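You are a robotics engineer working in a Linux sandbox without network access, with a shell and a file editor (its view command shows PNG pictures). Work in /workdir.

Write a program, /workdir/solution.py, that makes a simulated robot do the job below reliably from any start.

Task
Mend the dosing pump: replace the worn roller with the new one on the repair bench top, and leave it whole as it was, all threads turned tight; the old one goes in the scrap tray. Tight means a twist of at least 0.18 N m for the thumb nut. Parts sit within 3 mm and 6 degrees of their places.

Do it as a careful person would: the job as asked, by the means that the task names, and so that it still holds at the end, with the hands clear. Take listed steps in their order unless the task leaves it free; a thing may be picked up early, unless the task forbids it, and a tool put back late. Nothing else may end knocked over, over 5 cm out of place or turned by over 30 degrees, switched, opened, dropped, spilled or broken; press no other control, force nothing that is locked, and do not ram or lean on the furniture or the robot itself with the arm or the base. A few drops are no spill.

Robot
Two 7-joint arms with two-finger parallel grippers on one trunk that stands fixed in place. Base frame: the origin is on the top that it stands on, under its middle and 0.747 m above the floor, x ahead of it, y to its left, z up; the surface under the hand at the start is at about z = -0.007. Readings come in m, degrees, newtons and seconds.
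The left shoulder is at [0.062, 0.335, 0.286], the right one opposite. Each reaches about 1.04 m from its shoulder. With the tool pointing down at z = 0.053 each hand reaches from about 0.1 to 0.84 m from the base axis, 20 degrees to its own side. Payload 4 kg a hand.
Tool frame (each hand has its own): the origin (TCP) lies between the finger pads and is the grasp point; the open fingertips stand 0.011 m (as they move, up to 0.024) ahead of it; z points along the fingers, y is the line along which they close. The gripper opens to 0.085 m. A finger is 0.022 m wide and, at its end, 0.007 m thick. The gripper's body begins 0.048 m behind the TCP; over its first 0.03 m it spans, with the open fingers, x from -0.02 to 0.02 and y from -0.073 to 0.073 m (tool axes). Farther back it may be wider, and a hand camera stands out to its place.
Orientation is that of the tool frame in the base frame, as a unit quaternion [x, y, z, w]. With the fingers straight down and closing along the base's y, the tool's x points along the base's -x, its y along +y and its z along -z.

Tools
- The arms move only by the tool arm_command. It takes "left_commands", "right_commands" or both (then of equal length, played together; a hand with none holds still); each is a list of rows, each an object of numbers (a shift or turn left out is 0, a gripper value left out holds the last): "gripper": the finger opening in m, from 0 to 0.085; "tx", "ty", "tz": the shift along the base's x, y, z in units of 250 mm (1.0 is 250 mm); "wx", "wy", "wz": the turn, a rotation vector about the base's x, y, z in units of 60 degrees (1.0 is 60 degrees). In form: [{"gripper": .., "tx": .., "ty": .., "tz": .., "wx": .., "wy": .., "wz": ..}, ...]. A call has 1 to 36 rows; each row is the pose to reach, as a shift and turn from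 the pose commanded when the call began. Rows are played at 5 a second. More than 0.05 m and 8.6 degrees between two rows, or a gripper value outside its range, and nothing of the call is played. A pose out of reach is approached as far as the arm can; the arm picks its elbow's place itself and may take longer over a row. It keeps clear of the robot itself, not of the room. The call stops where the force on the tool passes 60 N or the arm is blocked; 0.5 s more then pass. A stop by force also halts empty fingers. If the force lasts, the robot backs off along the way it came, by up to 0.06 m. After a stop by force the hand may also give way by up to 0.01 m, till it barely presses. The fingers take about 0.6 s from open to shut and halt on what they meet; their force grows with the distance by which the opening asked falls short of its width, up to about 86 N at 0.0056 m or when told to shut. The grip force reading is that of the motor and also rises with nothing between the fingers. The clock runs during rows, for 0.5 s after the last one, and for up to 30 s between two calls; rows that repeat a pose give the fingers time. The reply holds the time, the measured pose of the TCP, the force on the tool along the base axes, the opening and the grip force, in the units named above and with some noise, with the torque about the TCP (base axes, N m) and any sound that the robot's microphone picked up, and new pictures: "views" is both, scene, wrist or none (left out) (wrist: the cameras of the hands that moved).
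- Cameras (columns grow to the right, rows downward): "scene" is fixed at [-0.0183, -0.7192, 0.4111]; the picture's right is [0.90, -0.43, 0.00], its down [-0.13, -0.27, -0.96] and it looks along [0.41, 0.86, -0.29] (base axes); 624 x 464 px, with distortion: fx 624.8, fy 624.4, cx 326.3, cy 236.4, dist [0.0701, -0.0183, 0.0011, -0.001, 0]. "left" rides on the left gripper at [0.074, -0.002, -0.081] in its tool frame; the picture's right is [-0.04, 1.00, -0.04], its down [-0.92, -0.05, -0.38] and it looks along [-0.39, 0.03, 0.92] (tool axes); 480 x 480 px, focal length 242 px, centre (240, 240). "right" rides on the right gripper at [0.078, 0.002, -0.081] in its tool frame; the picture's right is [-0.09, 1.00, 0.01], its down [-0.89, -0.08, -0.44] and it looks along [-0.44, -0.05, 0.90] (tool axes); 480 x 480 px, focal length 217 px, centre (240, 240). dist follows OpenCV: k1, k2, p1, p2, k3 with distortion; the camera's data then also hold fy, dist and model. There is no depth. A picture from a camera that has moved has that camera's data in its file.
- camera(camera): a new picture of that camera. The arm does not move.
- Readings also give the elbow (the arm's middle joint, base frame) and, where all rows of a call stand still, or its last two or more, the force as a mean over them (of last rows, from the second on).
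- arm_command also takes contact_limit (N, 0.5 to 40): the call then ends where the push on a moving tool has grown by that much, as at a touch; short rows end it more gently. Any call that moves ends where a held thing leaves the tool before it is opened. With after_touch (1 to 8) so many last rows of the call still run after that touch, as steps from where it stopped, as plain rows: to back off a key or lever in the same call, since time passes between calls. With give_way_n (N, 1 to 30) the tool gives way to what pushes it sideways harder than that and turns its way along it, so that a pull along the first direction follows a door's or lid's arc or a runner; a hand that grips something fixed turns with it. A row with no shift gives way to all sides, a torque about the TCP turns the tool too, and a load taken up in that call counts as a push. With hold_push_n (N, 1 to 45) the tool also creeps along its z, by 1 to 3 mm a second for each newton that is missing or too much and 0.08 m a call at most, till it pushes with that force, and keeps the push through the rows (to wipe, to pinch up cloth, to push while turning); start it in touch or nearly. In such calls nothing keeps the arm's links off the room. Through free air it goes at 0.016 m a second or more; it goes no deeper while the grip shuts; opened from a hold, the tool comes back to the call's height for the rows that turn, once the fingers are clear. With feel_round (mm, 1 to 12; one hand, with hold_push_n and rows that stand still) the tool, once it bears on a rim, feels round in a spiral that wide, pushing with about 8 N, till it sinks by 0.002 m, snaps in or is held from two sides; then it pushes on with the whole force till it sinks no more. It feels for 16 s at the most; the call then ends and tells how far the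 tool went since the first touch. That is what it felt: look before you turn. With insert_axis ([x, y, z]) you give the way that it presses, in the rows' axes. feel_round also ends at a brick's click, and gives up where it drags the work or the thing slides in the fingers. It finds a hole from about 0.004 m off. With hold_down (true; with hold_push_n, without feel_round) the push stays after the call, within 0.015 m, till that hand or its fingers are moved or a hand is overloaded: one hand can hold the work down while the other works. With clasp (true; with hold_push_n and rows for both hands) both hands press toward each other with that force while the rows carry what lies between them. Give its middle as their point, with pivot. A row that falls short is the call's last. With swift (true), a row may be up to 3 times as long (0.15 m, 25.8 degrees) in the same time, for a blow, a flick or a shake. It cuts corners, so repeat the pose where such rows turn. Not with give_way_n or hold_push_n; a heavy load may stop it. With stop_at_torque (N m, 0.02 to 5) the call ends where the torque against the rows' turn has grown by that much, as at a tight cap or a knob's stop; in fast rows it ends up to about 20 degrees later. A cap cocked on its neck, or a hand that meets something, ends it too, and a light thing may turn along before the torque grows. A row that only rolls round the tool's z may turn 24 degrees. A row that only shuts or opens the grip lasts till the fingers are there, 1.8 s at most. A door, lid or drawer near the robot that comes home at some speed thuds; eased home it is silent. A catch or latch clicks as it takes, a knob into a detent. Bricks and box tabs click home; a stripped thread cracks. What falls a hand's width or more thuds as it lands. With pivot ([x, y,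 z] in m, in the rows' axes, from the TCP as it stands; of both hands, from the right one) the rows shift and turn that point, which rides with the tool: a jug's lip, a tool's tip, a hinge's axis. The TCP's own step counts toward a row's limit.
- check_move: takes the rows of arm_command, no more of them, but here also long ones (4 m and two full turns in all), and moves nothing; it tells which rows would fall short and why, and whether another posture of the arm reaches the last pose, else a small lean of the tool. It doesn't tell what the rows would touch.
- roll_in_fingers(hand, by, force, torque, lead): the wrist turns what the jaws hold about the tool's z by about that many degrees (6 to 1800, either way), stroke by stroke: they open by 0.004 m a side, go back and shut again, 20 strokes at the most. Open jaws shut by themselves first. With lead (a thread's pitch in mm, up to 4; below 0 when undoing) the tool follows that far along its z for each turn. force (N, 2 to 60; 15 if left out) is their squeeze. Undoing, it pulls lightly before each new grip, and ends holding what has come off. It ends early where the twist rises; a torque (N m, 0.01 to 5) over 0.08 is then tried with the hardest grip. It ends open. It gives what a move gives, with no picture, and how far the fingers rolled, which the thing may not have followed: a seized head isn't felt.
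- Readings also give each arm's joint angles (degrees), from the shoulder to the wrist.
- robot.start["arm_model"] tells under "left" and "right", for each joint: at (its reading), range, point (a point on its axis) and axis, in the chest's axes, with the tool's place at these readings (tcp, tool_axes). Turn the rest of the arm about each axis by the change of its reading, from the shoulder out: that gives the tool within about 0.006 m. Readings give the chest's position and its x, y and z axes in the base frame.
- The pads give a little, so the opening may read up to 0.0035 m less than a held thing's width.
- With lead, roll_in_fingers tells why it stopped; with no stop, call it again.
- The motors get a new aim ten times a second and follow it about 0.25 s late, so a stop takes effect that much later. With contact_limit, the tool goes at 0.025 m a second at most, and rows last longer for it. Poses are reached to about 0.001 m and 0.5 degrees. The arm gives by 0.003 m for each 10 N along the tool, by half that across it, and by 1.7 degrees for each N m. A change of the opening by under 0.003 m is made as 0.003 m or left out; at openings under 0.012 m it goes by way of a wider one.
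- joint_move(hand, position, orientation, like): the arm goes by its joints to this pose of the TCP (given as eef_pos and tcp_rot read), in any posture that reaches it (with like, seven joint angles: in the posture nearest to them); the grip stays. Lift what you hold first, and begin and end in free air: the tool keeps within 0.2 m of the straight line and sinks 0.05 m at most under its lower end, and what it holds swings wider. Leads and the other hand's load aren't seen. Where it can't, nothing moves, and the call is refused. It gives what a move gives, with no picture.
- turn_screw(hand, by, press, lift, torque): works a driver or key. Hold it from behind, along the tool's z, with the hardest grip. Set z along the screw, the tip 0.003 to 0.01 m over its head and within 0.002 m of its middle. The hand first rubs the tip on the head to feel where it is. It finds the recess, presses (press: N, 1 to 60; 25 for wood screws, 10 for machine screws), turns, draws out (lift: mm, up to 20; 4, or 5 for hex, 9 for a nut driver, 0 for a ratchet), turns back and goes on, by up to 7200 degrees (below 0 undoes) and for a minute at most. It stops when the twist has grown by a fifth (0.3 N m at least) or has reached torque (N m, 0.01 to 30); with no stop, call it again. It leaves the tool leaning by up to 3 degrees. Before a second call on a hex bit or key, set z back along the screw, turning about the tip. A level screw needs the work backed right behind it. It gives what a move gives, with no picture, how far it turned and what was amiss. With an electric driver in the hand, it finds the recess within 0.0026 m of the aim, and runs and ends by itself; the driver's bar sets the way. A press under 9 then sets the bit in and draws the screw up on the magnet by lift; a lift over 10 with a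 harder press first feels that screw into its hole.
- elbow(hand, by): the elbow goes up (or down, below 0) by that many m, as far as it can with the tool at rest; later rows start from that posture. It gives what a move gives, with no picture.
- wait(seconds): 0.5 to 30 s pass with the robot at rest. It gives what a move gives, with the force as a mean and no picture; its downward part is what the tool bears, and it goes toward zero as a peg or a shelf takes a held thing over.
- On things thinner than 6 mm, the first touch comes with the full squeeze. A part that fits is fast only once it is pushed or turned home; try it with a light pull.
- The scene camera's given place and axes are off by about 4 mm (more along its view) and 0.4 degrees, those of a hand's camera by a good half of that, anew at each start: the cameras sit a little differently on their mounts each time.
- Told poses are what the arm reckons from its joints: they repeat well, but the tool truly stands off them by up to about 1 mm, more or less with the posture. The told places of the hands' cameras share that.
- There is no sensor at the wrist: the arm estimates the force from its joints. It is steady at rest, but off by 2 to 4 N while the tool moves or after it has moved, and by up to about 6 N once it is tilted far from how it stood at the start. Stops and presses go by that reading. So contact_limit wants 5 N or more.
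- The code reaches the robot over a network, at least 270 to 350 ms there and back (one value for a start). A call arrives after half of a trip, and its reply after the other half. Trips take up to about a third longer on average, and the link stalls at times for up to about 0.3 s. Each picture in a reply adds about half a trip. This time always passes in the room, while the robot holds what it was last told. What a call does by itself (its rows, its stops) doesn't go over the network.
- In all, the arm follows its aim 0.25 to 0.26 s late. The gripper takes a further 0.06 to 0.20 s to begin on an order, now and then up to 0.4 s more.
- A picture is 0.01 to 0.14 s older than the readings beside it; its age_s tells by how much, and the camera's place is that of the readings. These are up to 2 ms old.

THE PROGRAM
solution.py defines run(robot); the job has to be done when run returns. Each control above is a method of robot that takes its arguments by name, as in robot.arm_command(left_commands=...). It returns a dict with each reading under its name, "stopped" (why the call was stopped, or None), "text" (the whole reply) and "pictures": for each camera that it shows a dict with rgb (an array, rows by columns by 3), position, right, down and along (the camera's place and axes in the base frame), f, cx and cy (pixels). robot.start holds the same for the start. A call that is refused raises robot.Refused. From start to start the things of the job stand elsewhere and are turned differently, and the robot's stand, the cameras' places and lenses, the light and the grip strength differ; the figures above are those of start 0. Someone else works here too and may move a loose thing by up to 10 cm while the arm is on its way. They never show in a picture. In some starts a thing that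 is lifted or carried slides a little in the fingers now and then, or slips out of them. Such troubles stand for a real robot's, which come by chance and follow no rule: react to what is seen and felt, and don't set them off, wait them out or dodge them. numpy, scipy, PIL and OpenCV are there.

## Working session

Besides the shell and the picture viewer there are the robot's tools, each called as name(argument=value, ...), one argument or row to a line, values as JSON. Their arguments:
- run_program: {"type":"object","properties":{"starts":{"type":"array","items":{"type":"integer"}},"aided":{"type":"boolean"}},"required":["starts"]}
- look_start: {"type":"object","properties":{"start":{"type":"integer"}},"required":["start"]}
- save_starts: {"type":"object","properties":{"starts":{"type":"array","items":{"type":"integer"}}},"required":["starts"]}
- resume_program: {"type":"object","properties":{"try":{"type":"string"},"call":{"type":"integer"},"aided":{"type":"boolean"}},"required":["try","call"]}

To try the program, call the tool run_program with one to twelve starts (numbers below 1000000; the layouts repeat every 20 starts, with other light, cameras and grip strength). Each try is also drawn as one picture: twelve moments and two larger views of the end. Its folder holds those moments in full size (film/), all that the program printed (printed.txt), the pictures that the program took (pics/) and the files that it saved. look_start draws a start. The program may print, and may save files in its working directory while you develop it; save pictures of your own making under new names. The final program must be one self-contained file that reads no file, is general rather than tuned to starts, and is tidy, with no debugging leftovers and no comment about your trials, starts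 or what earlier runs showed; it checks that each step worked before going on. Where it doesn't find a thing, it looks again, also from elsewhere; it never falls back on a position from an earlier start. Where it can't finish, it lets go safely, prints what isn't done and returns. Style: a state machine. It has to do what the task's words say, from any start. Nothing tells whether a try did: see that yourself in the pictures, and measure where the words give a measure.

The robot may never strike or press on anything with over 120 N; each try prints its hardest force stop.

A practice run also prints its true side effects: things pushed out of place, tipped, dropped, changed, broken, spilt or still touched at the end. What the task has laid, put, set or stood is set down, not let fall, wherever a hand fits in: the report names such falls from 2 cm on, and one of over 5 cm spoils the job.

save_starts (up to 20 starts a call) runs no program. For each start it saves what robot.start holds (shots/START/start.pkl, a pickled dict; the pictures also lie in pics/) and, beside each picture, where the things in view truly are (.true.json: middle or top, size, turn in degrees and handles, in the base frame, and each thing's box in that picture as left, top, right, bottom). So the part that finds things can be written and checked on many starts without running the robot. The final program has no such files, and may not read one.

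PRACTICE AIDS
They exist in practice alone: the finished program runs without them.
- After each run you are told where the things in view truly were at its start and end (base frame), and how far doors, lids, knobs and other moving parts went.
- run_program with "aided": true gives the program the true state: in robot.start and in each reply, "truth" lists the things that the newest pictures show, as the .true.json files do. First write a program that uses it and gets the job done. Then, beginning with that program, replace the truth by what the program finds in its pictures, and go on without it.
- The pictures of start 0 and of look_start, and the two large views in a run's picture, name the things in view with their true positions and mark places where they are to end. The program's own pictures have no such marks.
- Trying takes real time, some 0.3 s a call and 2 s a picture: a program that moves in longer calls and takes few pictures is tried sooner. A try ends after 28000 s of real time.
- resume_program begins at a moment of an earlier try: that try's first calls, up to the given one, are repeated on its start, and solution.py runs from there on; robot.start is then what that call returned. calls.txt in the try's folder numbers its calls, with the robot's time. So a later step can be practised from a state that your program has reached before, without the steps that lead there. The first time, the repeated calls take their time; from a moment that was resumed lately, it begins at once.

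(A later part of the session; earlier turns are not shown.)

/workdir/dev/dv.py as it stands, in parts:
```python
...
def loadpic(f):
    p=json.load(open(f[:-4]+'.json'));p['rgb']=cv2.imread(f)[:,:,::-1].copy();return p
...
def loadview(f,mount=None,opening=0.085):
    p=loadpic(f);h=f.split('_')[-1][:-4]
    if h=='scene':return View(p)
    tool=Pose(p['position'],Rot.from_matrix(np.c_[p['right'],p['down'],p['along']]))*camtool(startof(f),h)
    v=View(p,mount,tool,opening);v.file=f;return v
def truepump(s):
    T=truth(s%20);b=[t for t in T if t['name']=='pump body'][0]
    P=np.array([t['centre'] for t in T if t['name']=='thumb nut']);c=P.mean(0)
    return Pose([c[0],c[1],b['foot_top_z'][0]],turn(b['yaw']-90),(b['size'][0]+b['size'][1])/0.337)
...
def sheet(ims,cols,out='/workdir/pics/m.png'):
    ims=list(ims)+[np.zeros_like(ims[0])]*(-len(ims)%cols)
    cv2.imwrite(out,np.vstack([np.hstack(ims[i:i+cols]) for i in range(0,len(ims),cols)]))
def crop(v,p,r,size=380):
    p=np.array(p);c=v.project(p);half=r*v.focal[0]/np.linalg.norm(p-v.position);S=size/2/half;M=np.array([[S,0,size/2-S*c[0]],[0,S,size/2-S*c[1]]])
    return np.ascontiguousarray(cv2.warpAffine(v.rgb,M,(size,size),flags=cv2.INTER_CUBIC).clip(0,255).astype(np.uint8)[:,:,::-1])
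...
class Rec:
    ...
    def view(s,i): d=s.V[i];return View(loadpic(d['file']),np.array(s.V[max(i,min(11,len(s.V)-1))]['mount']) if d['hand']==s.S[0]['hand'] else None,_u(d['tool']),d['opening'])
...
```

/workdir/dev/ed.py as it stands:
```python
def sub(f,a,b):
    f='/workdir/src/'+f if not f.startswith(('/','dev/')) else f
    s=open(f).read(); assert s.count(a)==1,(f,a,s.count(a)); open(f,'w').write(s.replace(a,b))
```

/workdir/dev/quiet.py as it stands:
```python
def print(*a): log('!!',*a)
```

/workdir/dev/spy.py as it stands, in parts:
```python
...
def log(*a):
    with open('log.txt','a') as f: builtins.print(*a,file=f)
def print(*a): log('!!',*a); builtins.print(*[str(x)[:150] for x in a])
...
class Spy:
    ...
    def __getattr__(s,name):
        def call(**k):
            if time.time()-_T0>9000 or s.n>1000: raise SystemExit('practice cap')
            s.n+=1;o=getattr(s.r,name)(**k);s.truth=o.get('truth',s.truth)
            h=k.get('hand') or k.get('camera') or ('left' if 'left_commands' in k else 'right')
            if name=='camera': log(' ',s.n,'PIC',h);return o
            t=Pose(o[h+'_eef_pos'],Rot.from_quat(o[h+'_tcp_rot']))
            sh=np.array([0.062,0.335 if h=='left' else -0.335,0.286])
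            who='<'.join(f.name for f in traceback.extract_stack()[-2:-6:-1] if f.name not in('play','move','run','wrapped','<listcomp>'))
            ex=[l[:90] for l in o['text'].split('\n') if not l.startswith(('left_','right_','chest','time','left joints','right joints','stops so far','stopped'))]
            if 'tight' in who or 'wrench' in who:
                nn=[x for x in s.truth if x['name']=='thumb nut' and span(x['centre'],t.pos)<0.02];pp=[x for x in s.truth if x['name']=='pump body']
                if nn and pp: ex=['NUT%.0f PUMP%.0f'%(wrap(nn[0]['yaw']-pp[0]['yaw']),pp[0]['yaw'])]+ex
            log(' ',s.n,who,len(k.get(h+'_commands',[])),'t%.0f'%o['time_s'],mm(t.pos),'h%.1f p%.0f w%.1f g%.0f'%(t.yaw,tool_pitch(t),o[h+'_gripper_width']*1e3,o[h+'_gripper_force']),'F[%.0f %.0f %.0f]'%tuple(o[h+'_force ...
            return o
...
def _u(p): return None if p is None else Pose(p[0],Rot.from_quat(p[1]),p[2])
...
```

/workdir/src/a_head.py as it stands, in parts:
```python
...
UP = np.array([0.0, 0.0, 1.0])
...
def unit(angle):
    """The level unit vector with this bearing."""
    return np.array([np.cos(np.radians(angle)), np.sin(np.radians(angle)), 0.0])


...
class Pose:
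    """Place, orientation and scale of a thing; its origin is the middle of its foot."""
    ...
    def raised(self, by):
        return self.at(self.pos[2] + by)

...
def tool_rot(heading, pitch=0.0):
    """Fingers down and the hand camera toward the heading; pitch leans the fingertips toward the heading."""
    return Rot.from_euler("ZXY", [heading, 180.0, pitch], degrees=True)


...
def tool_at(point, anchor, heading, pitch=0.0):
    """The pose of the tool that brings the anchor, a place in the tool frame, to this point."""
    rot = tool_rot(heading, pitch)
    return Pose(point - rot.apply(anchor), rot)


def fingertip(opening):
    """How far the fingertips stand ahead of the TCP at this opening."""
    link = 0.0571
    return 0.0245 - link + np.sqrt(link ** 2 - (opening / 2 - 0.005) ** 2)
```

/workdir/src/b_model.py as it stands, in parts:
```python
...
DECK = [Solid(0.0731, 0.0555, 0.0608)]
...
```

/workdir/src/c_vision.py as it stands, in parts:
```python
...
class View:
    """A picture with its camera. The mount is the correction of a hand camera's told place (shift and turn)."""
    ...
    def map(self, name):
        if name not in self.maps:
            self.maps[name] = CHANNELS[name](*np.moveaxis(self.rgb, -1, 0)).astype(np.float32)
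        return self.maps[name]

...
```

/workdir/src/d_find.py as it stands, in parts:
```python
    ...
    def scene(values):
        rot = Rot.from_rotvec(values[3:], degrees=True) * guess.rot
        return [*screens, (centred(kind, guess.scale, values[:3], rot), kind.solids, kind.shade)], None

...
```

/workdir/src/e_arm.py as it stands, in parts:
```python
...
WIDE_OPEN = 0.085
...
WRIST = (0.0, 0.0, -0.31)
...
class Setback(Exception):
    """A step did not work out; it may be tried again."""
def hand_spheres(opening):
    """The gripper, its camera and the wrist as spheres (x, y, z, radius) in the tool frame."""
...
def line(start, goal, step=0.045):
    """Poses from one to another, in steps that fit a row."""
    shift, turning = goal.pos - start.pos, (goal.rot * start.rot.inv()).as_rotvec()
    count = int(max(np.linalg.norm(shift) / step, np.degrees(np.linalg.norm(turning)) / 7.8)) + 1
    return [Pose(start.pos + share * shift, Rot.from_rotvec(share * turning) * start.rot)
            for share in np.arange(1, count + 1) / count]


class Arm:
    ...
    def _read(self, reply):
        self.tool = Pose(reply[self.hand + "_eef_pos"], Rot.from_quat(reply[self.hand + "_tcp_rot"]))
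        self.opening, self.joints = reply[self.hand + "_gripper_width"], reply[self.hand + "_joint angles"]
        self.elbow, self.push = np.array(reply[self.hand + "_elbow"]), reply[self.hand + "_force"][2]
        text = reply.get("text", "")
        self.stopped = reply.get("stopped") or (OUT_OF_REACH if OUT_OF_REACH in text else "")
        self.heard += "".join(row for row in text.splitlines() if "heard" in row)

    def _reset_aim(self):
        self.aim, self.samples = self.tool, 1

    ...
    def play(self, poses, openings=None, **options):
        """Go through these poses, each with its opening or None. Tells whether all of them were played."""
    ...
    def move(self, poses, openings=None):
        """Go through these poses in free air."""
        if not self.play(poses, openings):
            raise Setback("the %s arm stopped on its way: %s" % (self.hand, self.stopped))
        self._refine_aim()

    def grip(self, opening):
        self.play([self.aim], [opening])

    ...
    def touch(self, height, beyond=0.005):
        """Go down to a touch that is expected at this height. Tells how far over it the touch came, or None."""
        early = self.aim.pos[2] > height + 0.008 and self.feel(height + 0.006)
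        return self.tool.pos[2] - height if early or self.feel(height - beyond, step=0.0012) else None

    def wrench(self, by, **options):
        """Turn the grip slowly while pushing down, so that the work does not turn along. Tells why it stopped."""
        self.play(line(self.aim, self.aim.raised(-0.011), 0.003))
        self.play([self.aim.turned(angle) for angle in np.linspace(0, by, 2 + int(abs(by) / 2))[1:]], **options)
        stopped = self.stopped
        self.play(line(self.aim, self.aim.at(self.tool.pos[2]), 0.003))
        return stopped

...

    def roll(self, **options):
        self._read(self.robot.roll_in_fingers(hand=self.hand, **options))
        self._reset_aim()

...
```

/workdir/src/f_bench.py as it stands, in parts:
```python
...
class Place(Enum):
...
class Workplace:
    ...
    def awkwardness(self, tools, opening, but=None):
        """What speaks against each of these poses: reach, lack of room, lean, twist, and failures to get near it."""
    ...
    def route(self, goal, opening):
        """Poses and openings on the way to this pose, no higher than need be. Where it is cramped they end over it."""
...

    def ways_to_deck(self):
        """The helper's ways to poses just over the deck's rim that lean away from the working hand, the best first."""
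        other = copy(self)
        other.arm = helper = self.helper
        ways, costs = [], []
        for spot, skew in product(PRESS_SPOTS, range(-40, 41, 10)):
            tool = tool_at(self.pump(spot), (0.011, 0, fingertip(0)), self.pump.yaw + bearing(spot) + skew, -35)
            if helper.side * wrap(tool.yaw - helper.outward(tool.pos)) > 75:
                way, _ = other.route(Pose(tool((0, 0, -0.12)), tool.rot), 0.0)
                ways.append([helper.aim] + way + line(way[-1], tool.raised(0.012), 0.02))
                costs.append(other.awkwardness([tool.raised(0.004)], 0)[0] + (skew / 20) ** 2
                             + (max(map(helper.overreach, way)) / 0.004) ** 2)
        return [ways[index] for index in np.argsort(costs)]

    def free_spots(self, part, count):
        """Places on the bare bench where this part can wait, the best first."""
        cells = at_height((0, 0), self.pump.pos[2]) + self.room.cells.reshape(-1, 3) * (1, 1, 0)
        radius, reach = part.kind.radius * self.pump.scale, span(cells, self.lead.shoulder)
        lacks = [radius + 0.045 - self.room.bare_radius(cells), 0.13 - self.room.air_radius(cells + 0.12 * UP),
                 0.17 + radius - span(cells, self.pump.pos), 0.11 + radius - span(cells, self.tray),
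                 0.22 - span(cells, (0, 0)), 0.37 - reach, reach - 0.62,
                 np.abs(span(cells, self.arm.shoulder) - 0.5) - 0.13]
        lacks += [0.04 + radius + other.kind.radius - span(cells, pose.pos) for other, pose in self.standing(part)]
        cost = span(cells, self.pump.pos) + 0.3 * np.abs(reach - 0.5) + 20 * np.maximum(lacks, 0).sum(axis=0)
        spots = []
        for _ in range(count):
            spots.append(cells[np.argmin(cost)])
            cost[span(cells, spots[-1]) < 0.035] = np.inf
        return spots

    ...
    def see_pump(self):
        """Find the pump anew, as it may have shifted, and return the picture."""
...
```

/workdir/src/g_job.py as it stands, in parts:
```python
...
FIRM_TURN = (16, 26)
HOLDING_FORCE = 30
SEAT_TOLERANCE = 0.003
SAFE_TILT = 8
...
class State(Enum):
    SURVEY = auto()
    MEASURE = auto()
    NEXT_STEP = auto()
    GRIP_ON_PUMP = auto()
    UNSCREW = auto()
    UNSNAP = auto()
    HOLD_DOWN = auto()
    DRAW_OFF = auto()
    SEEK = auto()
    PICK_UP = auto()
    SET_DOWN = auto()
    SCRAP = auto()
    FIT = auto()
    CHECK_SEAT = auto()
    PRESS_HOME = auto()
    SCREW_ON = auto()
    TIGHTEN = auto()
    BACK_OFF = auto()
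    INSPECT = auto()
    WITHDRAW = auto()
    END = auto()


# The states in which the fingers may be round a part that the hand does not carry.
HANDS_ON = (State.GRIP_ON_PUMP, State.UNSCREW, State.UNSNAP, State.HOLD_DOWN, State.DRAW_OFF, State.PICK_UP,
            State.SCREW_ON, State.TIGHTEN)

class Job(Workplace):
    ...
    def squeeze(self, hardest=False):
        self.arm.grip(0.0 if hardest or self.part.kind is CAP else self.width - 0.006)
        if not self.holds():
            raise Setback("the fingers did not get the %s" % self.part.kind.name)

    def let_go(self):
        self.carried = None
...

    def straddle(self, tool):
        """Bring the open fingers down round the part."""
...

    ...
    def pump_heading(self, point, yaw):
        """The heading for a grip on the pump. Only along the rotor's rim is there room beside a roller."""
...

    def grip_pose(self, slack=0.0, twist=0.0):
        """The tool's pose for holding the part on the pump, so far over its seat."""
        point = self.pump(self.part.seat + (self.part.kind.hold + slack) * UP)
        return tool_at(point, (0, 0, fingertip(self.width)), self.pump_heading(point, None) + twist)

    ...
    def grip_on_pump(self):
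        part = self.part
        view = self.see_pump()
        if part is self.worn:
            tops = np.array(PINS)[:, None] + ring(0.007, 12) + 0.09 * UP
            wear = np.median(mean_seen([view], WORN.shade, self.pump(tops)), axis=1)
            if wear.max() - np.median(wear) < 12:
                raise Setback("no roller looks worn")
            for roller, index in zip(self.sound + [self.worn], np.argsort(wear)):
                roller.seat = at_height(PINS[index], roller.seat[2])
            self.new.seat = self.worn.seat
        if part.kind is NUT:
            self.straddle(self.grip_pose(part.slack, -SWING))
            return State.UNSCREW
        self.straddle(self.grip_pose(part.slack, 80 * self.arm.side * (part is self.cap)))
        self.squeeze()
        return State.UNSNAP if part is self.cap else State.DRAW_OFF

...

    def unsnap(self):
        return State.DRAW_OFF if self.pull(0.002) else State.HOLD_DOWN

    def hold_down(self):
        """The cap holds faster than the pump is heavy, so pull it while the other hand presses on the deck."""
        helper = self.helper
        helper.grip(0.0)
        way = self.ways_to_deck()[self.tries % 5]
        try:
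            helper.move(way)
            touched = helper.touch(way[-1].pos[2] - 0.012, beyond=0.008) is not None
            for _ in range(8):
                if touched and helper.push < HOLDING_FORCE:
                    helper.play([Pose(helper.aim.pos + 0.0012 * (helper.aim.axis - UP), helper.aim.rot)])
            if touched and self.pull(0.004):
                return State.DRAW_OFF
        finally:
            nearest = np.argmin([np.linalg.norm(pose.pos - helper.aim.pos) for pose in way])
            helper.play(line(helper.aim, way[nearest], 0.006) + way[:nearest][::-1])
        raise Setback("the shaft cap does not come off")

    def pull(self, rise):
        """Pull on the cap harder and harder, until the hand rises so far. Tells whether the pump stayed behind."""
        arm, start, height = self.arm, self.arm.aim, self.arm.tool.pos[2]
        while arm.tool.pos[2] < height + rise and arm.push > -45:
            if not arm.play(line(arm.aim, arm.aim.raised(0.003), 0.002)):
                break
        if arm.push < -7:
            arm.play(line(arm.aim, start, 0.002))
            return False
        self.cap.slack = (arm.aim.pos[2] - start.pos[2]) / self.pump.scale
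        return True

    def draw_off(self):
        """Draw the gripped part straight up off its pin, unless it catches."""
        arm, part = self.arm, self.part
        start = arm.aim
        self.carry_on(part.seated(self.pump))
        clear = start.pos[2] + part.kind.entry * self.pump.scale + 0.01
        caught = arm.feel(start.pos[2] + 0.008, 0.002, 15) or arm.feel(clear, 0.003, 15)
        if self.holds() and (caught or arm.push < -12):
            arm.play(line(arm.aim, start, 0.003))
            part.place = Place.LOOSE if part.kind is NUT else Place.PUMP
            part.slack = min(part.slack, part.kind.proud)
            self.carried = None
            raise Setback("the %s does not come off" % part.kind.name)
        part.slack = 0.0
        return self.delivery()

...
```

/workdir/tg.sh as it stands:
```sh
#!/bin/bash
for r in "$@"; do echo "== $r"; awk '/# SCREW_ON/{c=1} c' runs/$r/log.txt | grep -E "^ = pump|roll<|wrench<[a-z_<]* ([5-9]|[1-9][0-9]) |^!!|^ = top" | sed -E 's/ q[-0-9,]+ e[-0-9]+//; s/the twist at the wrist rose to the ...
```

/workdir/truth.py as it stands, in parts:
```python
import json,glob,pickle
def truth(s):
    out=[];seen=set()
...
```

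```bash
cd /workdir && f(){ sed -E 's/ q[-0-9,]+ e[-0-9]+//; s/stopped in row/ST/; s/\((left|right) hand\)//; s/; the commanded.*//' | cut -c1-170; }; awk '/# UNSNAP/{c=1} c' runs/032_start72/log.txt | head -48 | f; echo; awk '/# HOLD_DOWN/{c=1} c' runs/032_start76/log.txt | head -30 | f; echo ...;  grep -B16 "277 travel" runs/032_start76/log.txt | f
```

```text
# UNSNAP shaft cap call 143 real 961
  144 pull<unsnap 2 t550 [519.3 -36.6 124.9] h41.1 p-0 w15.9 g79 F[0 1 -6] T-0.14 
  145 pull<unsnap 2 t552 [520.1 -36.8 125.8] h41.1 p-0 w15.9 g78 F[-0 2 -12] T-0.08 
  146 pull<unsnap 2 t553 [520.0 -36.7 129.4] h41.1 p-0 w15.9 g80 F[0 1 -12] T-0.08 
  147 pull<unsnap 5 t555 [520.8 -37.2 125.1] h41.1 p-0 w15.9 g79 F[2 0 -3] T-0.16 
# HOLD_DOWN shaft cap call 147 real 973
  148 grip<hold_down 1 t557 [200.6 -650.9 399.8] h-150.0 p-0 w0.0 g63 F[1 -1 2] T0.00 
  149 hold_down 36 t566 [581.9 -85.9 105.5] h-53.9 p-35 w0.0 g63 F[2 -3 1] T-0.10 
  150 hold_down 1 t567 [575.7 -76.2 90.7] h-54.0 p-35 w0.0 g63 F[1 -5 -0] T-0.15 
  151 feel<touch<hold_down 1 t568 [575.5 -76.6 85.1] h-54.0 p-35 w0.0 g62 F[2 -4 0] T-0.02 
  152 feel<touch<hold_down 12 t570 [575.8 -76.4 80.0] h-54.0 p-35 w0.0 g63 F[1 -3 3] T-0.18 TOUCH8
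  153 hold_down 1 t571 [575.7 -76.4 80.0] h-53.9 p-35 w0.0 g69 F[1 -4 5] T-0.19 
  154 hold_down 1 t572 [575.7 -76.4 80.0] h-53.9 p-35 w0.0 g68 F[0 -4 9] T-0.19 
  155 hold_down 1 t574 [575.7 -76.4 80.0] h-53.9 p-35 w0.0 g68 F[0 -6 12] T-0.20 
  156 hold_down 1 t574 [576.0 -75.8 79.7] h-53.7 p-35 w0.0 g69 F[-1 -7 16] T-0.12 
  157 hold_down 1 t576 [576.0 -75.9 79.7] h-53.7 p-35 w0.0 g68 F[-2 -8 20] T-0.15 
  158 hold_down 1 t576 [576.3 -75.0 79.6] h-53.7 p-35 w0.0 g69 F[-2 -9 22] T-0.07 
  159 hold_down 1 t578 [576.3 -75.0 79.5] h-53.6 p-35 w0.0 g68 F[-3 -10 25] T-0.09 
  160 hold_down 1 t579 [576.3 -75.0 79.5] h-53.6 p-35 w0.0 g69 F[-3 -10 28] T-0.06 
  161 pull<hold_down 2 t580 [520.4 -35.3 125.2] h41.1 p-0 w15.9 g78 F[2 3 -5] T-0.12 
  162 pull<hold_down 2 t581 [520.2 -35.1 125.2] h41.1 p-0 w15.9 g78 F[2 2 -9] T-0.19 
  163 pull<hold_down 2 t582 [519.2 -34.7 125.1] h41.1 p-0 w15.9 g79 F[4 2 -14] T-0.21 
  164 pull<hold_down 2 t584 [518.9 -34.4 125.1] h41.1 p-0 w15.9 g79 F[3 1 -18] T-0.14 
  165 pull<hold_down 2 t585 [518.2 -34.5 125.3] h41.1 p-0 w15.9 g78 F[3 1 -23] T-0.21 
  166 pull<hold_down 2 t586 [517.9 -34.7 126.1] h41.1 p-0 w15.9 g79 F[4 0 -24] T-0.12 
  167 pull<hold_down 2 t587 [517.4 -34.3 126.2] h41.1 p-0 w15.9 g78 F[4 0 -24] T-0.13 
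  168 pull<hold_down 2 t589 [517.4 -34.2 126.2] h41.1 p-0 w15.9 g78 F[5 0 -25] T-0.14 
  169 pull<hold_down 2 t590 [517.1 -33.8 126.3] h41.1 p-1 w15.9 g79 F[5 0 -24] T-0.30 
  170 pull<hold_down 2 t591 [516.6 -33.6 126.2] h41.1 p-1 w15.9 g79 F[6 0 -24] T-0.27 
  171 pull<hold_down 2 t592 [516.1 -33.2 126.1] h41.1 p-1 w15.9 g79 F[7 -0 -24] T-0.27 
  172 pull<hold_down 2 t594 [515.8 -34.4 125.3] h41.0 p-1 w15.9 g79 F[0 0 -4] T-0.14 ST 2 : the arm was blocked
  173 hold_down 36 t602 [278.3 -638.5 363.3] h-136.7 p-5 w0.0 g62 F[1 2 1] T-0.16 
  174 hold_down 5 t604 [200.7 -645.5 417.9] h-149.5 p-1 w0.0 g63 F[0 -0 -2] T-0.07 
# DRAW_OFF shaft cap call 174 real 1126
  175 feel<draw_off 5 t606 [515.7 -33.8 129.5] h41.0 p-1 w15.9 g79 F[0 2 -13] T-0.13 
  176 feel<draw_off 4 t608 [516.2 -33.7 144.6] h41.1 p-1 w15.9 g79 F[-0 1 -12] T-0.31 
# SET_DOWN shaft cap call 176 real 1135
  177 travel<lay 24 t610 [496.3 -37.6 167.5] h33.0 p-1 w0.0 g63 F[-1 1 0] T-0.13 ST 3 : the held thing left the tool
!! SET_DOWN: the left arm stopped on its way: ST 3 : the held thing left the tool
# NEXT_STEP shaft cap call 177 real 1138
  178 travel<look 12 t613 [485.3 -8.3 181.1] h-39.0 p-0 w85.3 g0 F[0 1 -0] T-0.13 
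  179 PIC left
 = pump [516.1 -32.6 -5.7] y-163.82 s0.9578 [0.0 0.0 0.0] [0.0 -1.8 -2.5] | true [515.0 -31.0] y-164.0 t0 z[-0.005, 0.106]
# SEEK shaft cap call 179 real 1141
  180 travel<look 16 t618 [430.0 -99.4 300.5] h39.3 p10 w85.3 g0 F[0 1 1] T-0.09 
  181 PIC left
  182 travel<look 14 t622 [431.8 18.0 301.0] h-40.7 p10 w85.3 g0 F[-0 0 1] T-0.13 
  183 PIC left

# HOLD_DOWN shaft cap call 146 real 881
  147 grip<hold_down 1 t549 [199.5 649.9 400.1] h150.1 p-0 w0.0 g53 F[-1 -1 2] T-0.17 
  148 hold_down 36 t558 [473.8 -31.8 117.0] h36.4 p-35 w0.0 g52 F[0 -1 0] T-0.22 
  149 hold_down 2 t559 [455.8 -45.1 87.3] h36.4 p-35 w0.0 g53 F[-1 -0 2] T-0.05 
  150 feel<touch<hold_down 1 t560 [455.2 -45.0 81.8] h36.4 p-35 w0.0 g53 F[0 0 0] T-0.14 
  151 feel<touch<hold_down 12 t562 [456.2 -45.0 76.7] h36.4 p-35 w0.0 g53 F[1 0 1] T-0.17 TOUCH8
  152 hold_down 1 t564 [456.1 -45.4 76.9] h36.5 p-35 w0.0 g53 F[1 2 4] T-0.17 
  153 hold_down 1 t564 [456.1 -45.4 76.8] h36.4 p-35 w0.0 g53 F[1 3 7] T-0.20 
  154 hold_down 1 t566 [456.0 -45.4 76.8] h36.4 p-35 w0.0 g52 F[1 4 11] T-0.23 
  155 hold_down 1 t567 [456.1 -45.4 76.7] h36.2 p-35 w0.0 g53 F[0 5 14] T-0.24 
  156 hold_down 1 t568 [456.1 -45.5 76.6] h36.2 p-35 w0.0 g53 F[1 8 19] T-0.26 
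  157 hold_down 1 t569 [456.2 -45.5 76.4] h36.2 p-35 w0.0 g52 F[0 9 23] T-0.26 
  158 hold_down 1 t570 [456.2 -45.5 76.3] h36.0 p-36 w0.0 g53 F[1 9 26] T-0.26 
  159 hold_down 1 t571 [456.2 -45.8 76.2] h36.0 p-36 w0.0 g53 F[0 11 30] T-0.32 
  160 pull<hold_down 2 t572 [416.7 -102.3 122.2] h-46.5 p-0 w15.9 g92 F[2 -2 -6] T0.01 
  161 pull<hold_down 2 t573 [416.3 -103.3 122.0] h-46.6 p0 w15.9 g92 F[4 -3 -12] T0.03 
  162 pull<hold_down 2 t575 [415.6 -104.1 121.9] h-46.6 p0 w15.9 g92 F[4 -4 -18] T0.07 
  163 pull<hold_down 2 t576 [414.0 -103.9 122.8] h-46.7 p0 w15.9 g92 F[3 -3 -22] T0.06 
  164 pull<hold_down 2 t577 [413.9 -104.0 124.7] h-46.6 p0 w15.9 g92 F[1 -3 -22] T0.09 
  165 pull<hold_down 2 t578 [414.2 -103.8 128.2] h-46.5 p0 w15.9 g92 F[-2 -2 -26] T0.03 
  166 pull<hold_down 10 t581 [414.3 -105.7 122.2] h-46.6 p0 w15.9 g92 F[-8 -12 1] T0.11 
  167 hold_down 36 t590 [306.5 624.4 350.2] h131.9 p-6 w0.0 g52 F[-0 -0 1] T-0.15 
  168 hold_down 6 t592 [199.3 649.6 399.9] h149.9 p-0 w0.0 g53 F[-1 0 2] T-0.11 
!! HOLD_DOWN: the shaft cap does not come off
# BACK_OFF shaft cap call 168 real 1056
  169 grip<let_go<back_off 1 t594 [416.8 -101.4 121.9] h-46.5 p-0 w28.7 g0 F[2 0 2] T0.13 
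  170 let_go<back_off 3 t595 [416.8 -100.9 147.4] h-46.5 p-0 w28.7 g0 F[-0 2 2] T0.07 
# NEXT_STEP shaft cap call 170 real 1059
# GRIP_ON_PUMP shaft cap call 170 real 1059
  171 travel<look 13 t599 [379.5 -125.8 177.5] h33.4 p0 w85.3 g0 F[0 0 1] T0.04 
...
  267 let_go<back_off 3 t790 [417.1 -100.5 147.6] h-46.3 p-0 w28.7 g0 F[1 -1 0] T0.11 
# NEXT_STEP shaft cap call 267 real 1649
# GRIP_ON_PUMP shaft cap call 267 real 1649
  268 travel<look 13 t794 [379.4 -125.3 177.9] h33.5 p-0 w84.7 g0 F[1 -1 2] T0.03 
  269 PIC right
 = pump [416.4 -100.0 -9.7] y-3.96 s0.9706 [0.0 0.0 0.0] [-0.5 -1.9 1.8] | true [416.0 -102.0] y-4.0 t0 z[-0.009, 0.104]
  270 travel<straddle 13 t799 [416.8 -99.7 147.0] h-46.2 p-0 w30.4 g0 F[0 -1 1] T0.15 
  271 feel<straddle<grip_on_pump 2 t800 [416.8 -100.6 122.4] h-46.1 p-0 w30.4 g0 F[1 0 3] T0.10 
  272 grip<squeeze<grip_on_pump 1 t802 [416.8 -100.7 122.4] h-46.5 p-0 w15.9 g92 F[1 1 3] T0.03 
# UNSNAP shaft cap call 272 real 1658
  273 pull<unsnap 2 t803 [416.0 -100.9 122.4] h-46.7 p-0 w15.9 g92 F[2 1 -6] T0.07 
  274 pull<unsnap 2 t804 [416.4 -100.5 125.3] h-46.7 p-0 w15.9 g92 F[1 -0 -7] T0.03 
# DRAW_OFF shaft cap call 274 real 1665
  275 feel<draw_off 5 t806 [416.6 -100.1 135.9] h-46.7 p-0 w15.9 g91 F[1 -0 -8] T0.05 
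  276 feel<draw_off 4 t808 [416.4 -100.1 145.7] h-46.5 p-0 w15.9 g92 F[1 -0 -9] T0.12 
# SET_DOWN shaft cap call 276 real 1673
  277 travel<lay 13 t811 [556.6 -53.5 122.5] h11.4 p1 w15.9 g91 F[1 -0 -3] T0.14 ST 11 : the force on the tool passed its limit at 85 N (the readings are from after th
```

```bash
cd /workdir && cat > dev/t17.py <<'E'
import glob,re,numpy as np,sys
seen={}
for f in sorted(glob.glob('/workdir/runs/%s/log.txt'%(sys.argv[1] if len(sys.argv)>1 else '*'))):
    s=int(re.search(r'start(\d+)',f).group(1));L=open(f).read().split('\n');F=[];pop=None;snap=None;last=0
    for l in L:
        m=re.search(r'^ +\d+ (\S+) .*?\[(\S+) (\S+) (\S+)\] h(\S+) p\S+ w\S+ g(\S+) F\[(\S+) (\S+) (\S+)\]',l)
        if not m: continue
        if m.group(1).startswith('pull') and pop is None:
            if 'pop' in l: pop=(F[-1][0] if F else 0,m.group(1))
            F.append((-float(m.group(9)),float(m.group(4)),m.group(1)));p=np.array([float(m.group(2)),float(m.group(3))]);g=m.group(6)
        if 'press_home' in m.group(1):
            if 'snap' in l and snap is None: snap=last
            last=float(m.group(9))
    if F:
        w=[x[0] for x in F if 'unsnap' in x[2] and x[1]>F[0][1]+2 and x[0]>5]
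        seen[s]='%s reach L%.0f R%.0f g%s pop %s max %.0f weight %s snap %s'%(f.split('/')[3],np.linalg.norm(p-(62,335)),np.linalg.norm(p-(62,-335)),g,pop and '%.0f %s'%(pop[0],pop[1][5:9]),max(x[0] for x in F),w[:1],snap)
for s in sorted(seen): print(seen[s])
E
python3 dev/t17.py; cat src/b_model.py | sed -n 1,90p
```

```text
027_start25 reach L552 R614 g87 pop 1 unsn max 1 weight [] snap 18.0
023_start26 reach L573 R587 g88 pop 24 hold max 24 weight [] snap 32.0
025_start27 reach L561 R548 g83 pop 7 hold max 7 weight [] snap 16.0
023_start29 reach L582 R611 g69 pop 14 hold max 14 weight [] snap 26.0
025_start30 reach L570 R530 g64 pop 7 hold max 7 weight [] snap 8.0
025_start31 reach L522 R634 g39 pop 23 hold max 23 weight [] snap 34.0
025_start32 reach L587 R546 g43 pop 15 hold max 15 weight [] snap 20.0
027_start33 reach L540 R570 g71 pop 9 unsn max 9 weight [] snap 23.0
027_start34 reach L552 R542 g81 pop 6 unsn max 6 weight [] snap 16.0
025_start35 reach L612 R495 g34 pop 15 hold max 15 weight [] snap 28.0
027_start37 reach L560 R552 g66 pop 9 unsn max 9 weight [] snap 18.0
027_start38 reach L550 R552 g48 pop 8 unsn max 8 weight [] snap 7.0
027_start39 reach L578 R538 g44 pop 0 unsn max 1 weight [] snap 8.0
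021_start42 reach L505 R459 g58 pop 17 hold max 19 weight [19.0] snap None
022_start43 reach L499 R335 g94 pop 0 hold max 0 weight [] snap 14.0
022_start48 reach L543 R526 g94 pop 0 hold max 1 weight [] snap 0
022_start56 reach L559 R424 g93 pop 37 hold max 37 weight [] snap 22.0
029_start64 reach L502 R343 g85 pop 8 unsn max 8 weight [] snap 16.0
032_start66 reach L571 R585 g58 pop 8 unsn max 8 weight [] snap 30.0
032_start67 reach L476 R544 g72 pop 38 hold max 40 weight [30.0] snap 38.0
032_start68 reach L545 R527 g80 pop 21 hold max 21 weight [21.0] snap 17.0
032_start69 reach L582 R611 g39 pop 0 unsn max 3 weight [] snap 8.0
032_start70 reach L572 R532 g90 pop 19 unsn max 19 weight [] snap None
032_start71 reach L523 R635 g62 pop 7 unsn max 7 weight [] snap 18.0
032_start72 reach L577 R547 g79 pop None max 25 weight [12.0] snap None
032_start73 reach L538 R569 g51 pop 0 unsn max 0 weight [] snap None
032_start74 reach L552 R543 g59 pop 6 unsn max 6 weight [] snap 7.0
032_start75 reach L611 R496 g78 pop 7 unsn max 7 weight [] snap 8.0
032_start76 reach L561 R425 g92 pop None max 29 weight [8.0] snap None
032_start77 reach L561 R549 g60 pop 5 unsn max 5 weight [] snap None
# ----------------------------------------------------------------------------------------------------------------------
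# The pump and its parts. The pump's x points from its shaft toward the tube's ends.
# ----------------------------------------------------------------------------------------------------------------------

STUDS = [0.063 * unit(angle) for angle in (180, 60, -60)]
PINS = [0.0255 * unit(angle) for angle in (0, 120, -120)]
DECK = [Solid(0.0731, 0.0555, 0.0608)]
TUBE_ENDS = [Solid(0.0033, 0.0678, 0.0688, (0.068, side * 0.0215), (0.0837, side * 0.0215)) for side in (1, -1)]
FITTINGS = ([Solid(0.006, 0.061, 0.074, (0.057, side * 0.0215), (0.063, side * 0.0215)) for side in (1, -1)]
            + [Solid(0.004, 0.063, 0.093, stud) for stud in STUDS])
PUMP_BODY = ([Solid(0.074, 0.0, 0.061), Solid(0.048, 0.0, 0.07), Solid(0.004, 0.0, 0.117)] + TUBE_ENDS + FITTINGS
             + [Solid(0.02, 0.0, 0.05, (0.046, y), (-0.046, -y)) for y in (0.046, -0.046)]
             + [Solid(0.003, 0.0, 0.097, pin) for pin in PINS])
PUMP_BULK = [Solid(0.08, 0.0, 0.095), Solid(0.05, 0.0, 0.128)]
PRESS_SPOTS = [0.066 * unit(angle) + DECK[0].high * UP for angle in (40, 135, -135, -40)]
PUMP_HEIGHT = 0.127
PUMP_RADIUS = 0.118
THREAD_LEAD = 0.001
THREAD_LENGTH = 0.0055
TRAY_BULK = Solid(0.07, 0.0, 0.032)
TRAY_FLOOR = 0.004


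class Kind:
    """What the parts of one kind look like and how they are held.

    The fingers hold a part by its top end, with their tips at the height hold over its foot. Entry is the way from the
    first touch of its pin to where it rests, and proud the way from there to its seat. Top is the point at which the
    shut fingers meet the resting part or its pin. Its shade shows at the radius core from its middle, and no more at
    the radius halo. A part with lobes has three of them; the others are round.
    """

    def __init__(self, name, solids, shade, core, halo, width, hold, entry, top,
                 proud=0.0, lobes=(), contrast=20.0, lying_tilt=90):
        self.name, self.solids, self.lobes = name, list(solids) + list(lobes), list(lobes)
        self.shade, self.core, self.halo, self.contrast = shade, core, halo, contrast
        self.width, self.hold, self.lying_tilt = width, hold, lying_tilt
        self.entry, self.top, self.proud = entry, top, proud
        self.corners = np.vstack([solid.corners for solid in self.solids])
        self.height = self.corners[:, 2].max()
        self.middle = UP * (solids[0].low + solids[0].high) / 2
        self.radius = np.linalg.norm(self.corners - self.middle, axis=1).max()


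NUT = Kind("thumb nut", [Solid(0.01235, 0.028, 0.0387), Solid(0.006, 0.0, 0.028)], "dark shade", core=0.005, halo=0.04,
           width=0.0244, hold=0.03, entry=0.007, top=0.041 * UP, proud=THREAD_LENGTH, lying_tilt=77)
COVER = Kind("cover", [Solid(0.0486, 0.0, 0.028), Solid(0.0168, 0.028, 0.053)], "haze shade", core=0.042, halo=0.055,
             width=0.0332, hold=0.038, entry=0.019, top=0.053 * UP, contrast=2.0,
             lobes=[Solid(0.009, 0.001, 0.005, stud) for stud in STUDS])
CAP = Kind("shaft cap", [Solid(0.0084, 0.0, 0.014)], "red shade", core=0.0056, halo=0.019,
           width=0.0167, hold=0.003, entry=0.008, top=0.014 * UP, proud=0.001)
PLATE = Kind("rotor plate", [Solid(0.0102, 0.0, 0.016)], "blue shade", core=0.007, halo=0.042,
             width=0.0204, hold=0.008, entry=0.026, top=1.1 * PINS[0] + 0.006 * UP,
             lobes=[Solid(0.0075, 0.0, 0.004, pin) for pin in PINS] + [Solid(0.004, 0.0, 0.004, b=pin) for pin in PINS])
ROLLER = Kind("new roller", [Solid(0.0099, 0.0, 0.0255)], "pale shade", core=0.007, halo=0.024,
              width=0.0194, hold=0.014, entry=0.032, top=0.032 * UP)
WORN = Kind("worn roller", ROLLER.solids, "orange shade", core=0.007, halo=0.024,
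            width=0.0194, hold=0.014, entry=0.032, top=0.032 * UP)
```

```bash
cd /workdir && python3 - <<'E'
exec(open('/workdir/dev/dv.py').read())
r=Rec('032_start72')
ims=[]
for i,d in enumerate(r.V):
    if d['n'] in (140,179,181,183,185):
        v=r.view(i);p=_u(d['pump']);ims.append(crop(v,p(0.06*UP),0.11,420))
s=loadview('/workdir/start0/pics/000_scene.png') if 0 else None
f=glob.glob('/workdir/shots/3/pics/*scene.png')[0];v=View(loadpic(f));ims.append(crop(v,truepump(3)(0.06*UP),0.11,420))
sheet(ims,3)
print([t for t in truth(3) if t['name']=='pump body'])
E
```

```text
[{'name': 'pump body', 'centre': [0.3, -0.1, 0.049], 'size': [0.17, 0.173, 0.118], 'yaw': -78.0, 'tilt': 0, 'foot_top_z': [-0.01, 0.109], 'box': [9, 0, 180, 132]}]
```

View /workdir/pics/m.png

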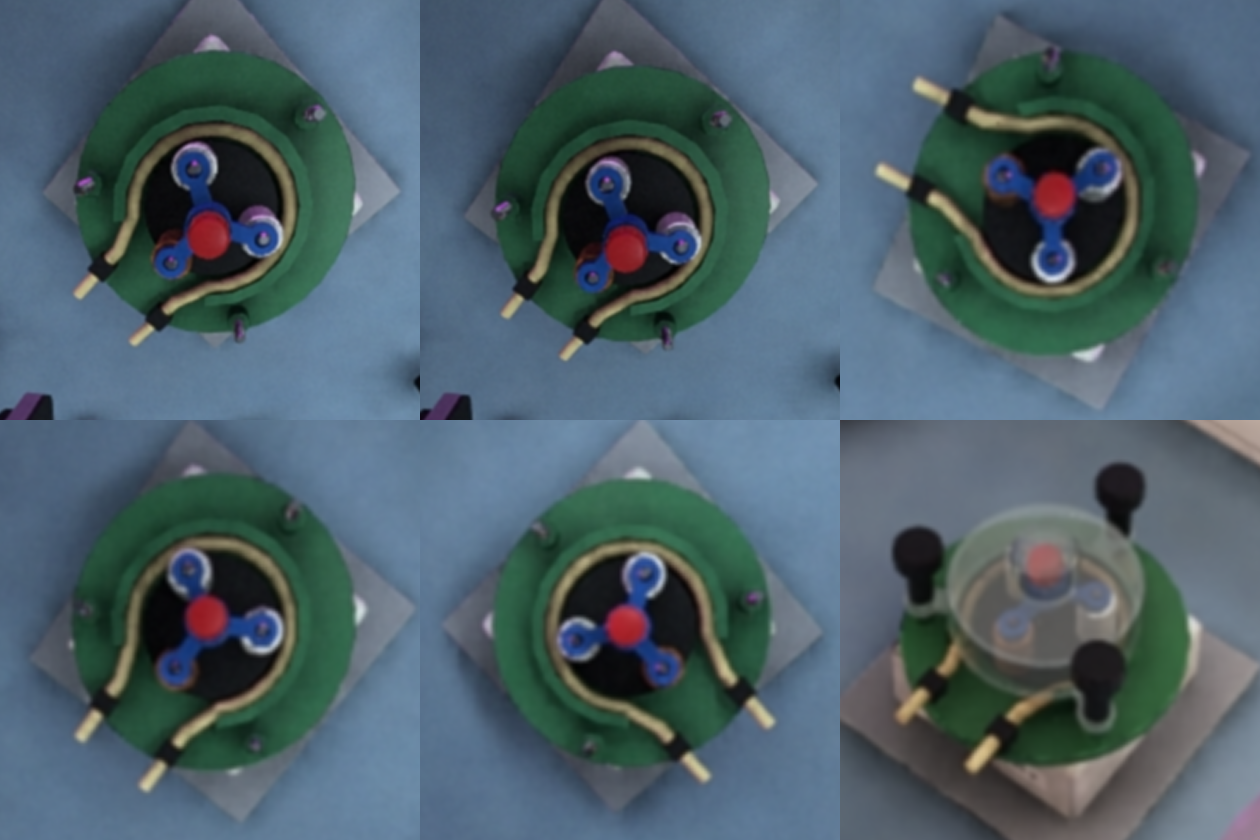

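```bash
cd /workdir && cat > dev/t18.py <<'E'
exec(open('/workdir/dev/dv.py').read())
S=np.array([0,0,0.286])
def torques(tool,sw,F):
    W=tool(WRIST);d=W-S;L=np.linalg.norm(d);u=d/L;a=(0.421**2+L*L-0.314**2)/(2*L);h=np.sqrt(0.421**2-a*a)
    side=np.cross(UP,u);side/=np.linalg.norm(side);up=np.cross(u,side)
    E=S+a*u+h*(np.cos(np.radians(sw))*up+np.sin(np.radians(sw))*side)
    ua=(E-S)/0.421;fo=(W-E)/0.314;z=tool.axis;n=lambda v:v/np.linalg.norm(v)
    M=[(1.16,S+0.1*ua),(1.16,S+0.328*ua),(0.93,E+0.075*fo),(0.68,E+0.272*fo),(0.68,W+0.045*z),(0.5,W+0.135*z),(1.0,W+0.22*z)]
    tip=tool((0,0,0.02))
    def t(P,ax,k): return abs(n(ax)@(sum(np.cross(p-P,-9.81*m*UP) for m,p in M[k:])+np.cross(tip-P,F)))
    return np.array([t(S,np.cross(UP,ua),0),t(S,ua,0),t(E,np.cross(ua,fo),2),t(W,fo,4),t(W,np.cross(fo,z),4)]),E
if __name__=='__main__':
  print(torques(Pose((0.552,0,0.127),tool_rot(0)),14,np.array([-2,0,-26]))[0],torques(Pose((0.585,0,0.126),tool_rot(0)),17,np.array([5,4,-24]))[0],torques(Pose((0.535,0,0.126),tool_rot(0)),11,np.array([7,4,-34]))[0],torques(Pose((0.474,0,0.128),tool_rot(0)),8,np.array([5,4,-40]))[0])
  for r in (0.5,0.59):
    for p in (0,15,25,35,45):
        row=[]
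        for sw in (0,30,45,60,75):
            tool=tool_at(np.array([r,0,0.11]),(0,0,0.02),0,p)
            Fs=[f for f in range(80) if torques(tool,sw,-f*UP)[0][:3].max()<37.5]
            T,E=torques(tool,sw,-42*UP)
            row.append('F%2d w%.0f,%.0f e%.2f,%.2f'%(max(Fs),T[3],T[4],E[1],E[2]))
        print(r,p,' | '.join(row))
E
python3 dev/t18.py
```

```text
[35.97  4.02 15.54  0.12  0.65] [35.66  6.43 11.96  1.49  1.33] [37.45  5.57 12.87  1.43  2.05] [36.04  4.76 14.03  1.21  1.43]
0.5 0 F36 w0,0 e0.00,0.63 | F41 w0,0 e0.13,0.59 | F45 w0,0 e0.18,0.56 | F47 w0,0 e0.22,0.51 | F47 w0,0 e0.24,0.45
0.5 15 F41 w0,4 e0.00,0.66 | F52 w2,3 e0.14,0.62 | F58 w3,3 e0.20,0.58 | F61 w3,2 e0.25,0.52 | F60 w4,2 e0.28,0.46
0.5 25 F44 w0,7 e0.00,0.67 | F59 w3,3 e0.15,0.63 | F66 w5,2 e0.21,0.58 | F69 w6,2 e0.26,0.52 | F67 w7,2 e0.29,0.45
0.5 35 F46 w0,10 e0.00,0.67 | F62 w5,3 e0.16,0.63 | F70 w7,1 e0.22,0.58 | F73 w8,0 e0.27,0.52 | F72 w9,0 e0.30,0.45
0.5 45 F46 w0,12 e0.00,0.65 | F59 w6,8 e0.16,0.61 | F67 w8,6 e0.22,0.56 | F71 w10,4 e0.27,0.50 | F72 w12,2 e0.30,0.42
0.59 0 F24 w0,0 e0.00,0.57 | F26 w0,0 e0.10,0.55 | F27 w0,0 e0.14,0.52 | F28 w0,0 e0.17,0.48 | F28 w0,0 e0.20,0.43
0.59 15 F28 w0,4 e0.00,0.62 | F33 w2,4 e0.13,0.59 | F36 w2,3 e0.18,0.55 | F38 w3,3 e0.22,0.50 | F38 w3,3 e0.24,0.44
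0.59 25 F31 w0,7 e0.00,0.64 | F37 w3,4 e0.14,0.60 | F42 w4,4 e0.20,0.56 | F44 w5,3 e0.24,0.50 | F44 w6,3 e0.27,0.44
0.59 35 F33 w0,10 e0.00,0.64 | F41 w5,1 e0.15,0.60 | F46 w6,1 e0.21,0.56 | F49 w8,2 e0.25,0.50 | F49 w9,2 e0.28,0.43
0.59 45 F34 w0,12 e0.00,0.63 | F42 w6,6 e0.15,0.59 | F47 w8,4 e0.22,0.55 | F51 w10,1 e0.26,0.48 | F52 w11,0 e0.30,0.41
```

```bash
cd /workdir && python3 - <<'E'
import sys; sys.path.insert(0,'dev')
from ed import sub
sub('b_model.py','''PRESS_SPOTS = [0.066 * unit(angle) + DECK[0].high * UP for angle in (40, 135, -135, -40)]
''','''WALL_HEIGHT, WALL_SPAN = 0.074, 0.075
WALL_SIDES = [-10, 0, 10, *range(120, 241, 10)]  # from these sides both fingers miss the gap in the rotor's wall
''')
sub('e_arm.py','''        self.elbow, self.push = np.array(reply[self.hand + "_elbow"]), reply[self.hand + "_force"][2]
''','''        self.elbow, self.force = np.array(reply[self.hand + "_elbow"]), np.array(reply[self.hand + "_force"])
        self.push = self.force[2]
''')
sub('e_arm.py','''    def wrench(self''','''    def bear_down(self, force):
        """Press straight down with this force on what the tool touches, through the give of the arm."""
        wanted = self.force + force * UP
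        for _ in range(6):
            self.play(line(self.aim, Pose(self.aim.pos + 0.00025 * (self.force - wanted), self.aim.rot), 0.003))

    def wrench(self''')
sub('e_arm.py','''    def roll(self''','''    def raise_elbow(self, by):
        self._read(self.robot.elbow(hand=self.hand, by=by))
        self._reset_aim()

    def roll(self''')
s=open('src/f_bench.py').read()
a=s.index('    def ways_to_deck');b=s.index('    def free_spots')
s=s[:a]+'''    def ways_to_wall(self, opening):
        """The helper's ways to poses with its fingertips just over the wall round the rotor, the best first."""
        other = copy(self)
        other.arm = helper = self.helper
        working, helping = hand_spheres(self.arm.opening), hand_spheres(opening)
        ways, costs = [], []
        for side, pitch in product(WALL_SIDES, (-30, -40)):
            spot = self.pump(0.018 * unit(side) + WALL_HEIGHT * UP)
            tool = tool_at(spot, (0.011, 0, fingertip(opening)), self.pump.yaw + side, pitch)
            apart = np.linalg.norm(tool(helping[:, None, :3]) - self.arm.tool(working[:, :3]), axis=-1)
            gap = (apart - helping[:, 3:] - working[:, 3]).min()
            way, _ = other.route(Pose(tool((0, 0, -0.12)), tool.rot), opening)
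            ways.append([helper.aim] + way + line(way[-1], tool.raised(0.012), 0.02))
            costs.append(other.awkwardness([tool.raised(0.004)], opening)[0] + 300 * max(0.03 - gap, 0)
                         + (max(map(helper.overreach, way)) / 0.004) ** 2)
        return [ways[index] for index in np.argsort(costs)]

'''+s[b:]
open('src/f_bench.py','w').write(s)
s=open('src/g_job.py').read()
a=s.index('    def unsnap');b=s.index('    def draw_off')
s=s[:a]+'''    def unsnap(self):
        return State.DRAW_OFF if self.pull(5, 0.002) else State.BRACE

    def brace(self):
        """Grip the cap anew with the hand leaning back and the elbow low, as the arm pulls far harder that way."""
        self.let_go()
        self.see_pump()
        self.straddle(self.grip_pose(self.cap.slack + 0.0015, pitch=BRACED_PITCH))
        self.arm.raise_elbow(-BRACED_ELBOW)
        self.squeeze()
        return State.HOLD_DOWN

    def hold_down(self):
        """Pull the cap while the other hand presses the pump down on both sides of the rotor."""
        helper, opening = self.helper, min(WALL_SPAN * self.pump.scale, WIDE_OPEN)
        helper.grip(opening)
        way = self.ways_to_wall(opening)[self.tries % 5]
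        try:
            helper.move(way)
            if helper.touch(way[-1].pos[2] - 0.012, beyond=0.008) is None:
                raise Setback("the other hand does not meet the pump")
            helper.bear_down(HOLDING_FORCE)
            if not self.pull(10, 0.004):
                raise Setback("the shaft cap does not come off")
        finally:
            nearest = np.argmin([np.linalg.norm(pose.pos - helper.aim.pos) for pose in way])
            helper.play(line(helper.aim, way[nearest], 0.006) + way[:nearest][::-1])
        self.arm.raise_elbow(BRACED_ELBOW)
        return State.DRAW_OFF

    def pull(self, steps, rise):
        """Pull on the cap harder and harder, until the hand rises so far. Tells whether the cap came free."""
        arm, start, height, unloaded = self.arm, self.arm.aim, self.arm.tool.pos[2], self.arm.push
        for _ in range(steps):
            if not arm.play(line(arm.aim, arm.aim.raised(0.003), 0.002)) or arm.tool.pos[2] > height + rise:
                break
        if "pop" in arm.heard or (arm.tool.pos[2] > height + rise and arm.push > unloaded - 1500 * rise):
            self.cap.slack += (arm.aim.pos[2] - start.pos[2]) / self.pump.scale
            return True
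        arm.play(line(arm.aim, start, 0.002))
        return False

'''+s[b:]
open('src/g_job.py','w').write(s)
sub('g_job.py','HOLDING_FORCE = 30\n','HOLDING_FORCE = 45\nBRACED_PITCH, BRACED_ELBOW = 30, 0.12\n')
sub('g_job.py','''    UNSNAP = auto()
''','''    UNSNAP = auto()
    BRACE = auto()
''')
sub('g_job.py','''State.UNSNAP, State.HOLD_DOWN, State.DRAW_OFF, State.PICK_UP,
            State.SCREW_ON''','''State.UNSNAP, State.BRACE, State.HOLD_DOWN, State.DRAW_OFF,
            State.PICK_UP, State.SCREW_ON''')
sub('g_job.py','def grip_pose(self, slack=0.0, twist=0.0):','def grip_pose(self, slack=0.0, twist=0.0, pitch=0.0):')
sub('g_job.py','self.pump_heading(point, None) + twist)','self.pump_heading(point, None) + twist, pitch)')
sub('g_job.py','''        self.straddle(self.grip_pose(part.slack, 80 * self.arm.side * (part is self.cap)))
''','''        self.straddle(self.grip_pose(part.slack))
        self.arm.heard = ""
''')
E
cat > dev/x.py <<'E'
def tweak(job,spy):
    nxt=job.next_step
    job.next_step=lambda:State.END if job.cap.place is Place.BENCH or (job.tries>1 and job.part is job.cap) else nxt()
E
for s in 67 72 76; do grep "# NEXT_STEP cover" runs/032_start$s/log.txt | head -1; done; grep -c "turn_nut<unscrew" runs/03*/log.txt | tr '\n' ' '; python3 build.py dev/quiet.py dev/x.py 032_start76:$(grep "# NEXT_STEP cover" runs/032_start76/log.txt | head -1 | awk '{print $5}')
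```

```text
# NEXT_STEP cover call 138 real 820
# NEXT_STEP cover call 138 real 953
# NEXT_STEP cover call 138 real 863
runs/031_start64/log.txt:0 runs/032_start66/log.txt:24 runs/032_start67/log.txt:24 runs/032_start68/log.txt:24 runs/032_start69/log.txt:24 runs/032_start70/log.txt:24 runs/032_start71/log.txt:24 runs/032_start72/log.txt:24 runs/032_start73/log.txt:24 runs/032_start74/log.txt:24 runs/032_start75/log.txt:24 runs/032_start76/log.txt:24 runs/032_start77/log.txt:24 1741 lines
```

resume_program(
  try="032_start76",
  call=138,
  aided=true,
)

```text
start 76: the program ran to its end; ended at 628 s after 45 calls; force stops 0; side effects: none; picture: runs/033_start76/film.png
truly, at the start (base frame, m): roller middle [0.577, 0.109, 0.003], turned 142.0 degrees; roller middle [0.436, -0.085, 0.066], turned 6.0 degrees; roller middle [0.393, -0.089, 0.066], turned 6.0 degrees; rotor plate middle [0.416, -0.106, 0.086], turned 6.0 degrees; pump cover middle [0.414, -0.088, 0.088], turned 6.0 degrees; shaft cap middle [0.416, -0.099, 0.102], turned 6.0 degrees; thumb nut middle [0.409, -0.039, 0.088], turned -141.0 degrees; thumb nut middle [0.366, -0.136, 0.087], turned 6.0 degrees; thumb nut middle [0.472, -0.124, 0.087], turned 6.0 degrees; worn roller middle [0.418, -0.124, 0.066], turned 6.0 degrees; head scrap top [0.203, -0.098, -0.005], turned -24.0 degrees; leaflet middle [0.306, 0.13, 0.118], turned -1.0 degrees; pump body middle [0.416, -0.101, 0.047], turned 6.0 degrees; scrap tray middle [0.203, -0.098, 0.005], turned -24.0 degrees
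truly, at the end (base frame, m): roller middle [0.577, 0.109, 0.003], turned 142.0 degrees; roller middle [0.438, -0.085, 0.066], turned 11.0 degrees; roller middle [0.395, -0.093, 0.066], turned 11.0 degrees; rotor plate middle [0.42, -0.108, 0.086], turned 11.0 degrees; pump cover middle [0.684, -0.289, 0.017], turned -20.0 degrees; shaft cap middle [0.61, -0.01, -0.002], turned 15.0 degrees; thumb nut middle [0.541, -0.261, 0.011], turned 139.0 degrees; thumb nut middle [0.44, -0.31, 0.011], turned -64.0 degrees; thumb nut middle [0.611, -0.17, 0.011], turned -51.0 degrees; worn roller middle [0.423, -0.126, 0.066], turned 11.0 degrees; head scrap top [0.203, -0.098, -0.005], turned -24.0 degrees; pump body middle [0.419, -0.102, 0.047], turned 11.0 degrees; leaflet middle [0.306, 0.13, 0.118], turned -1.0 degrees; scrap tray middle [0.203, -0.098, 0.005], turned -24.0 degrees; leaflet middle [0.421, 0.533, 0.118], turned -172.0 degrees
```

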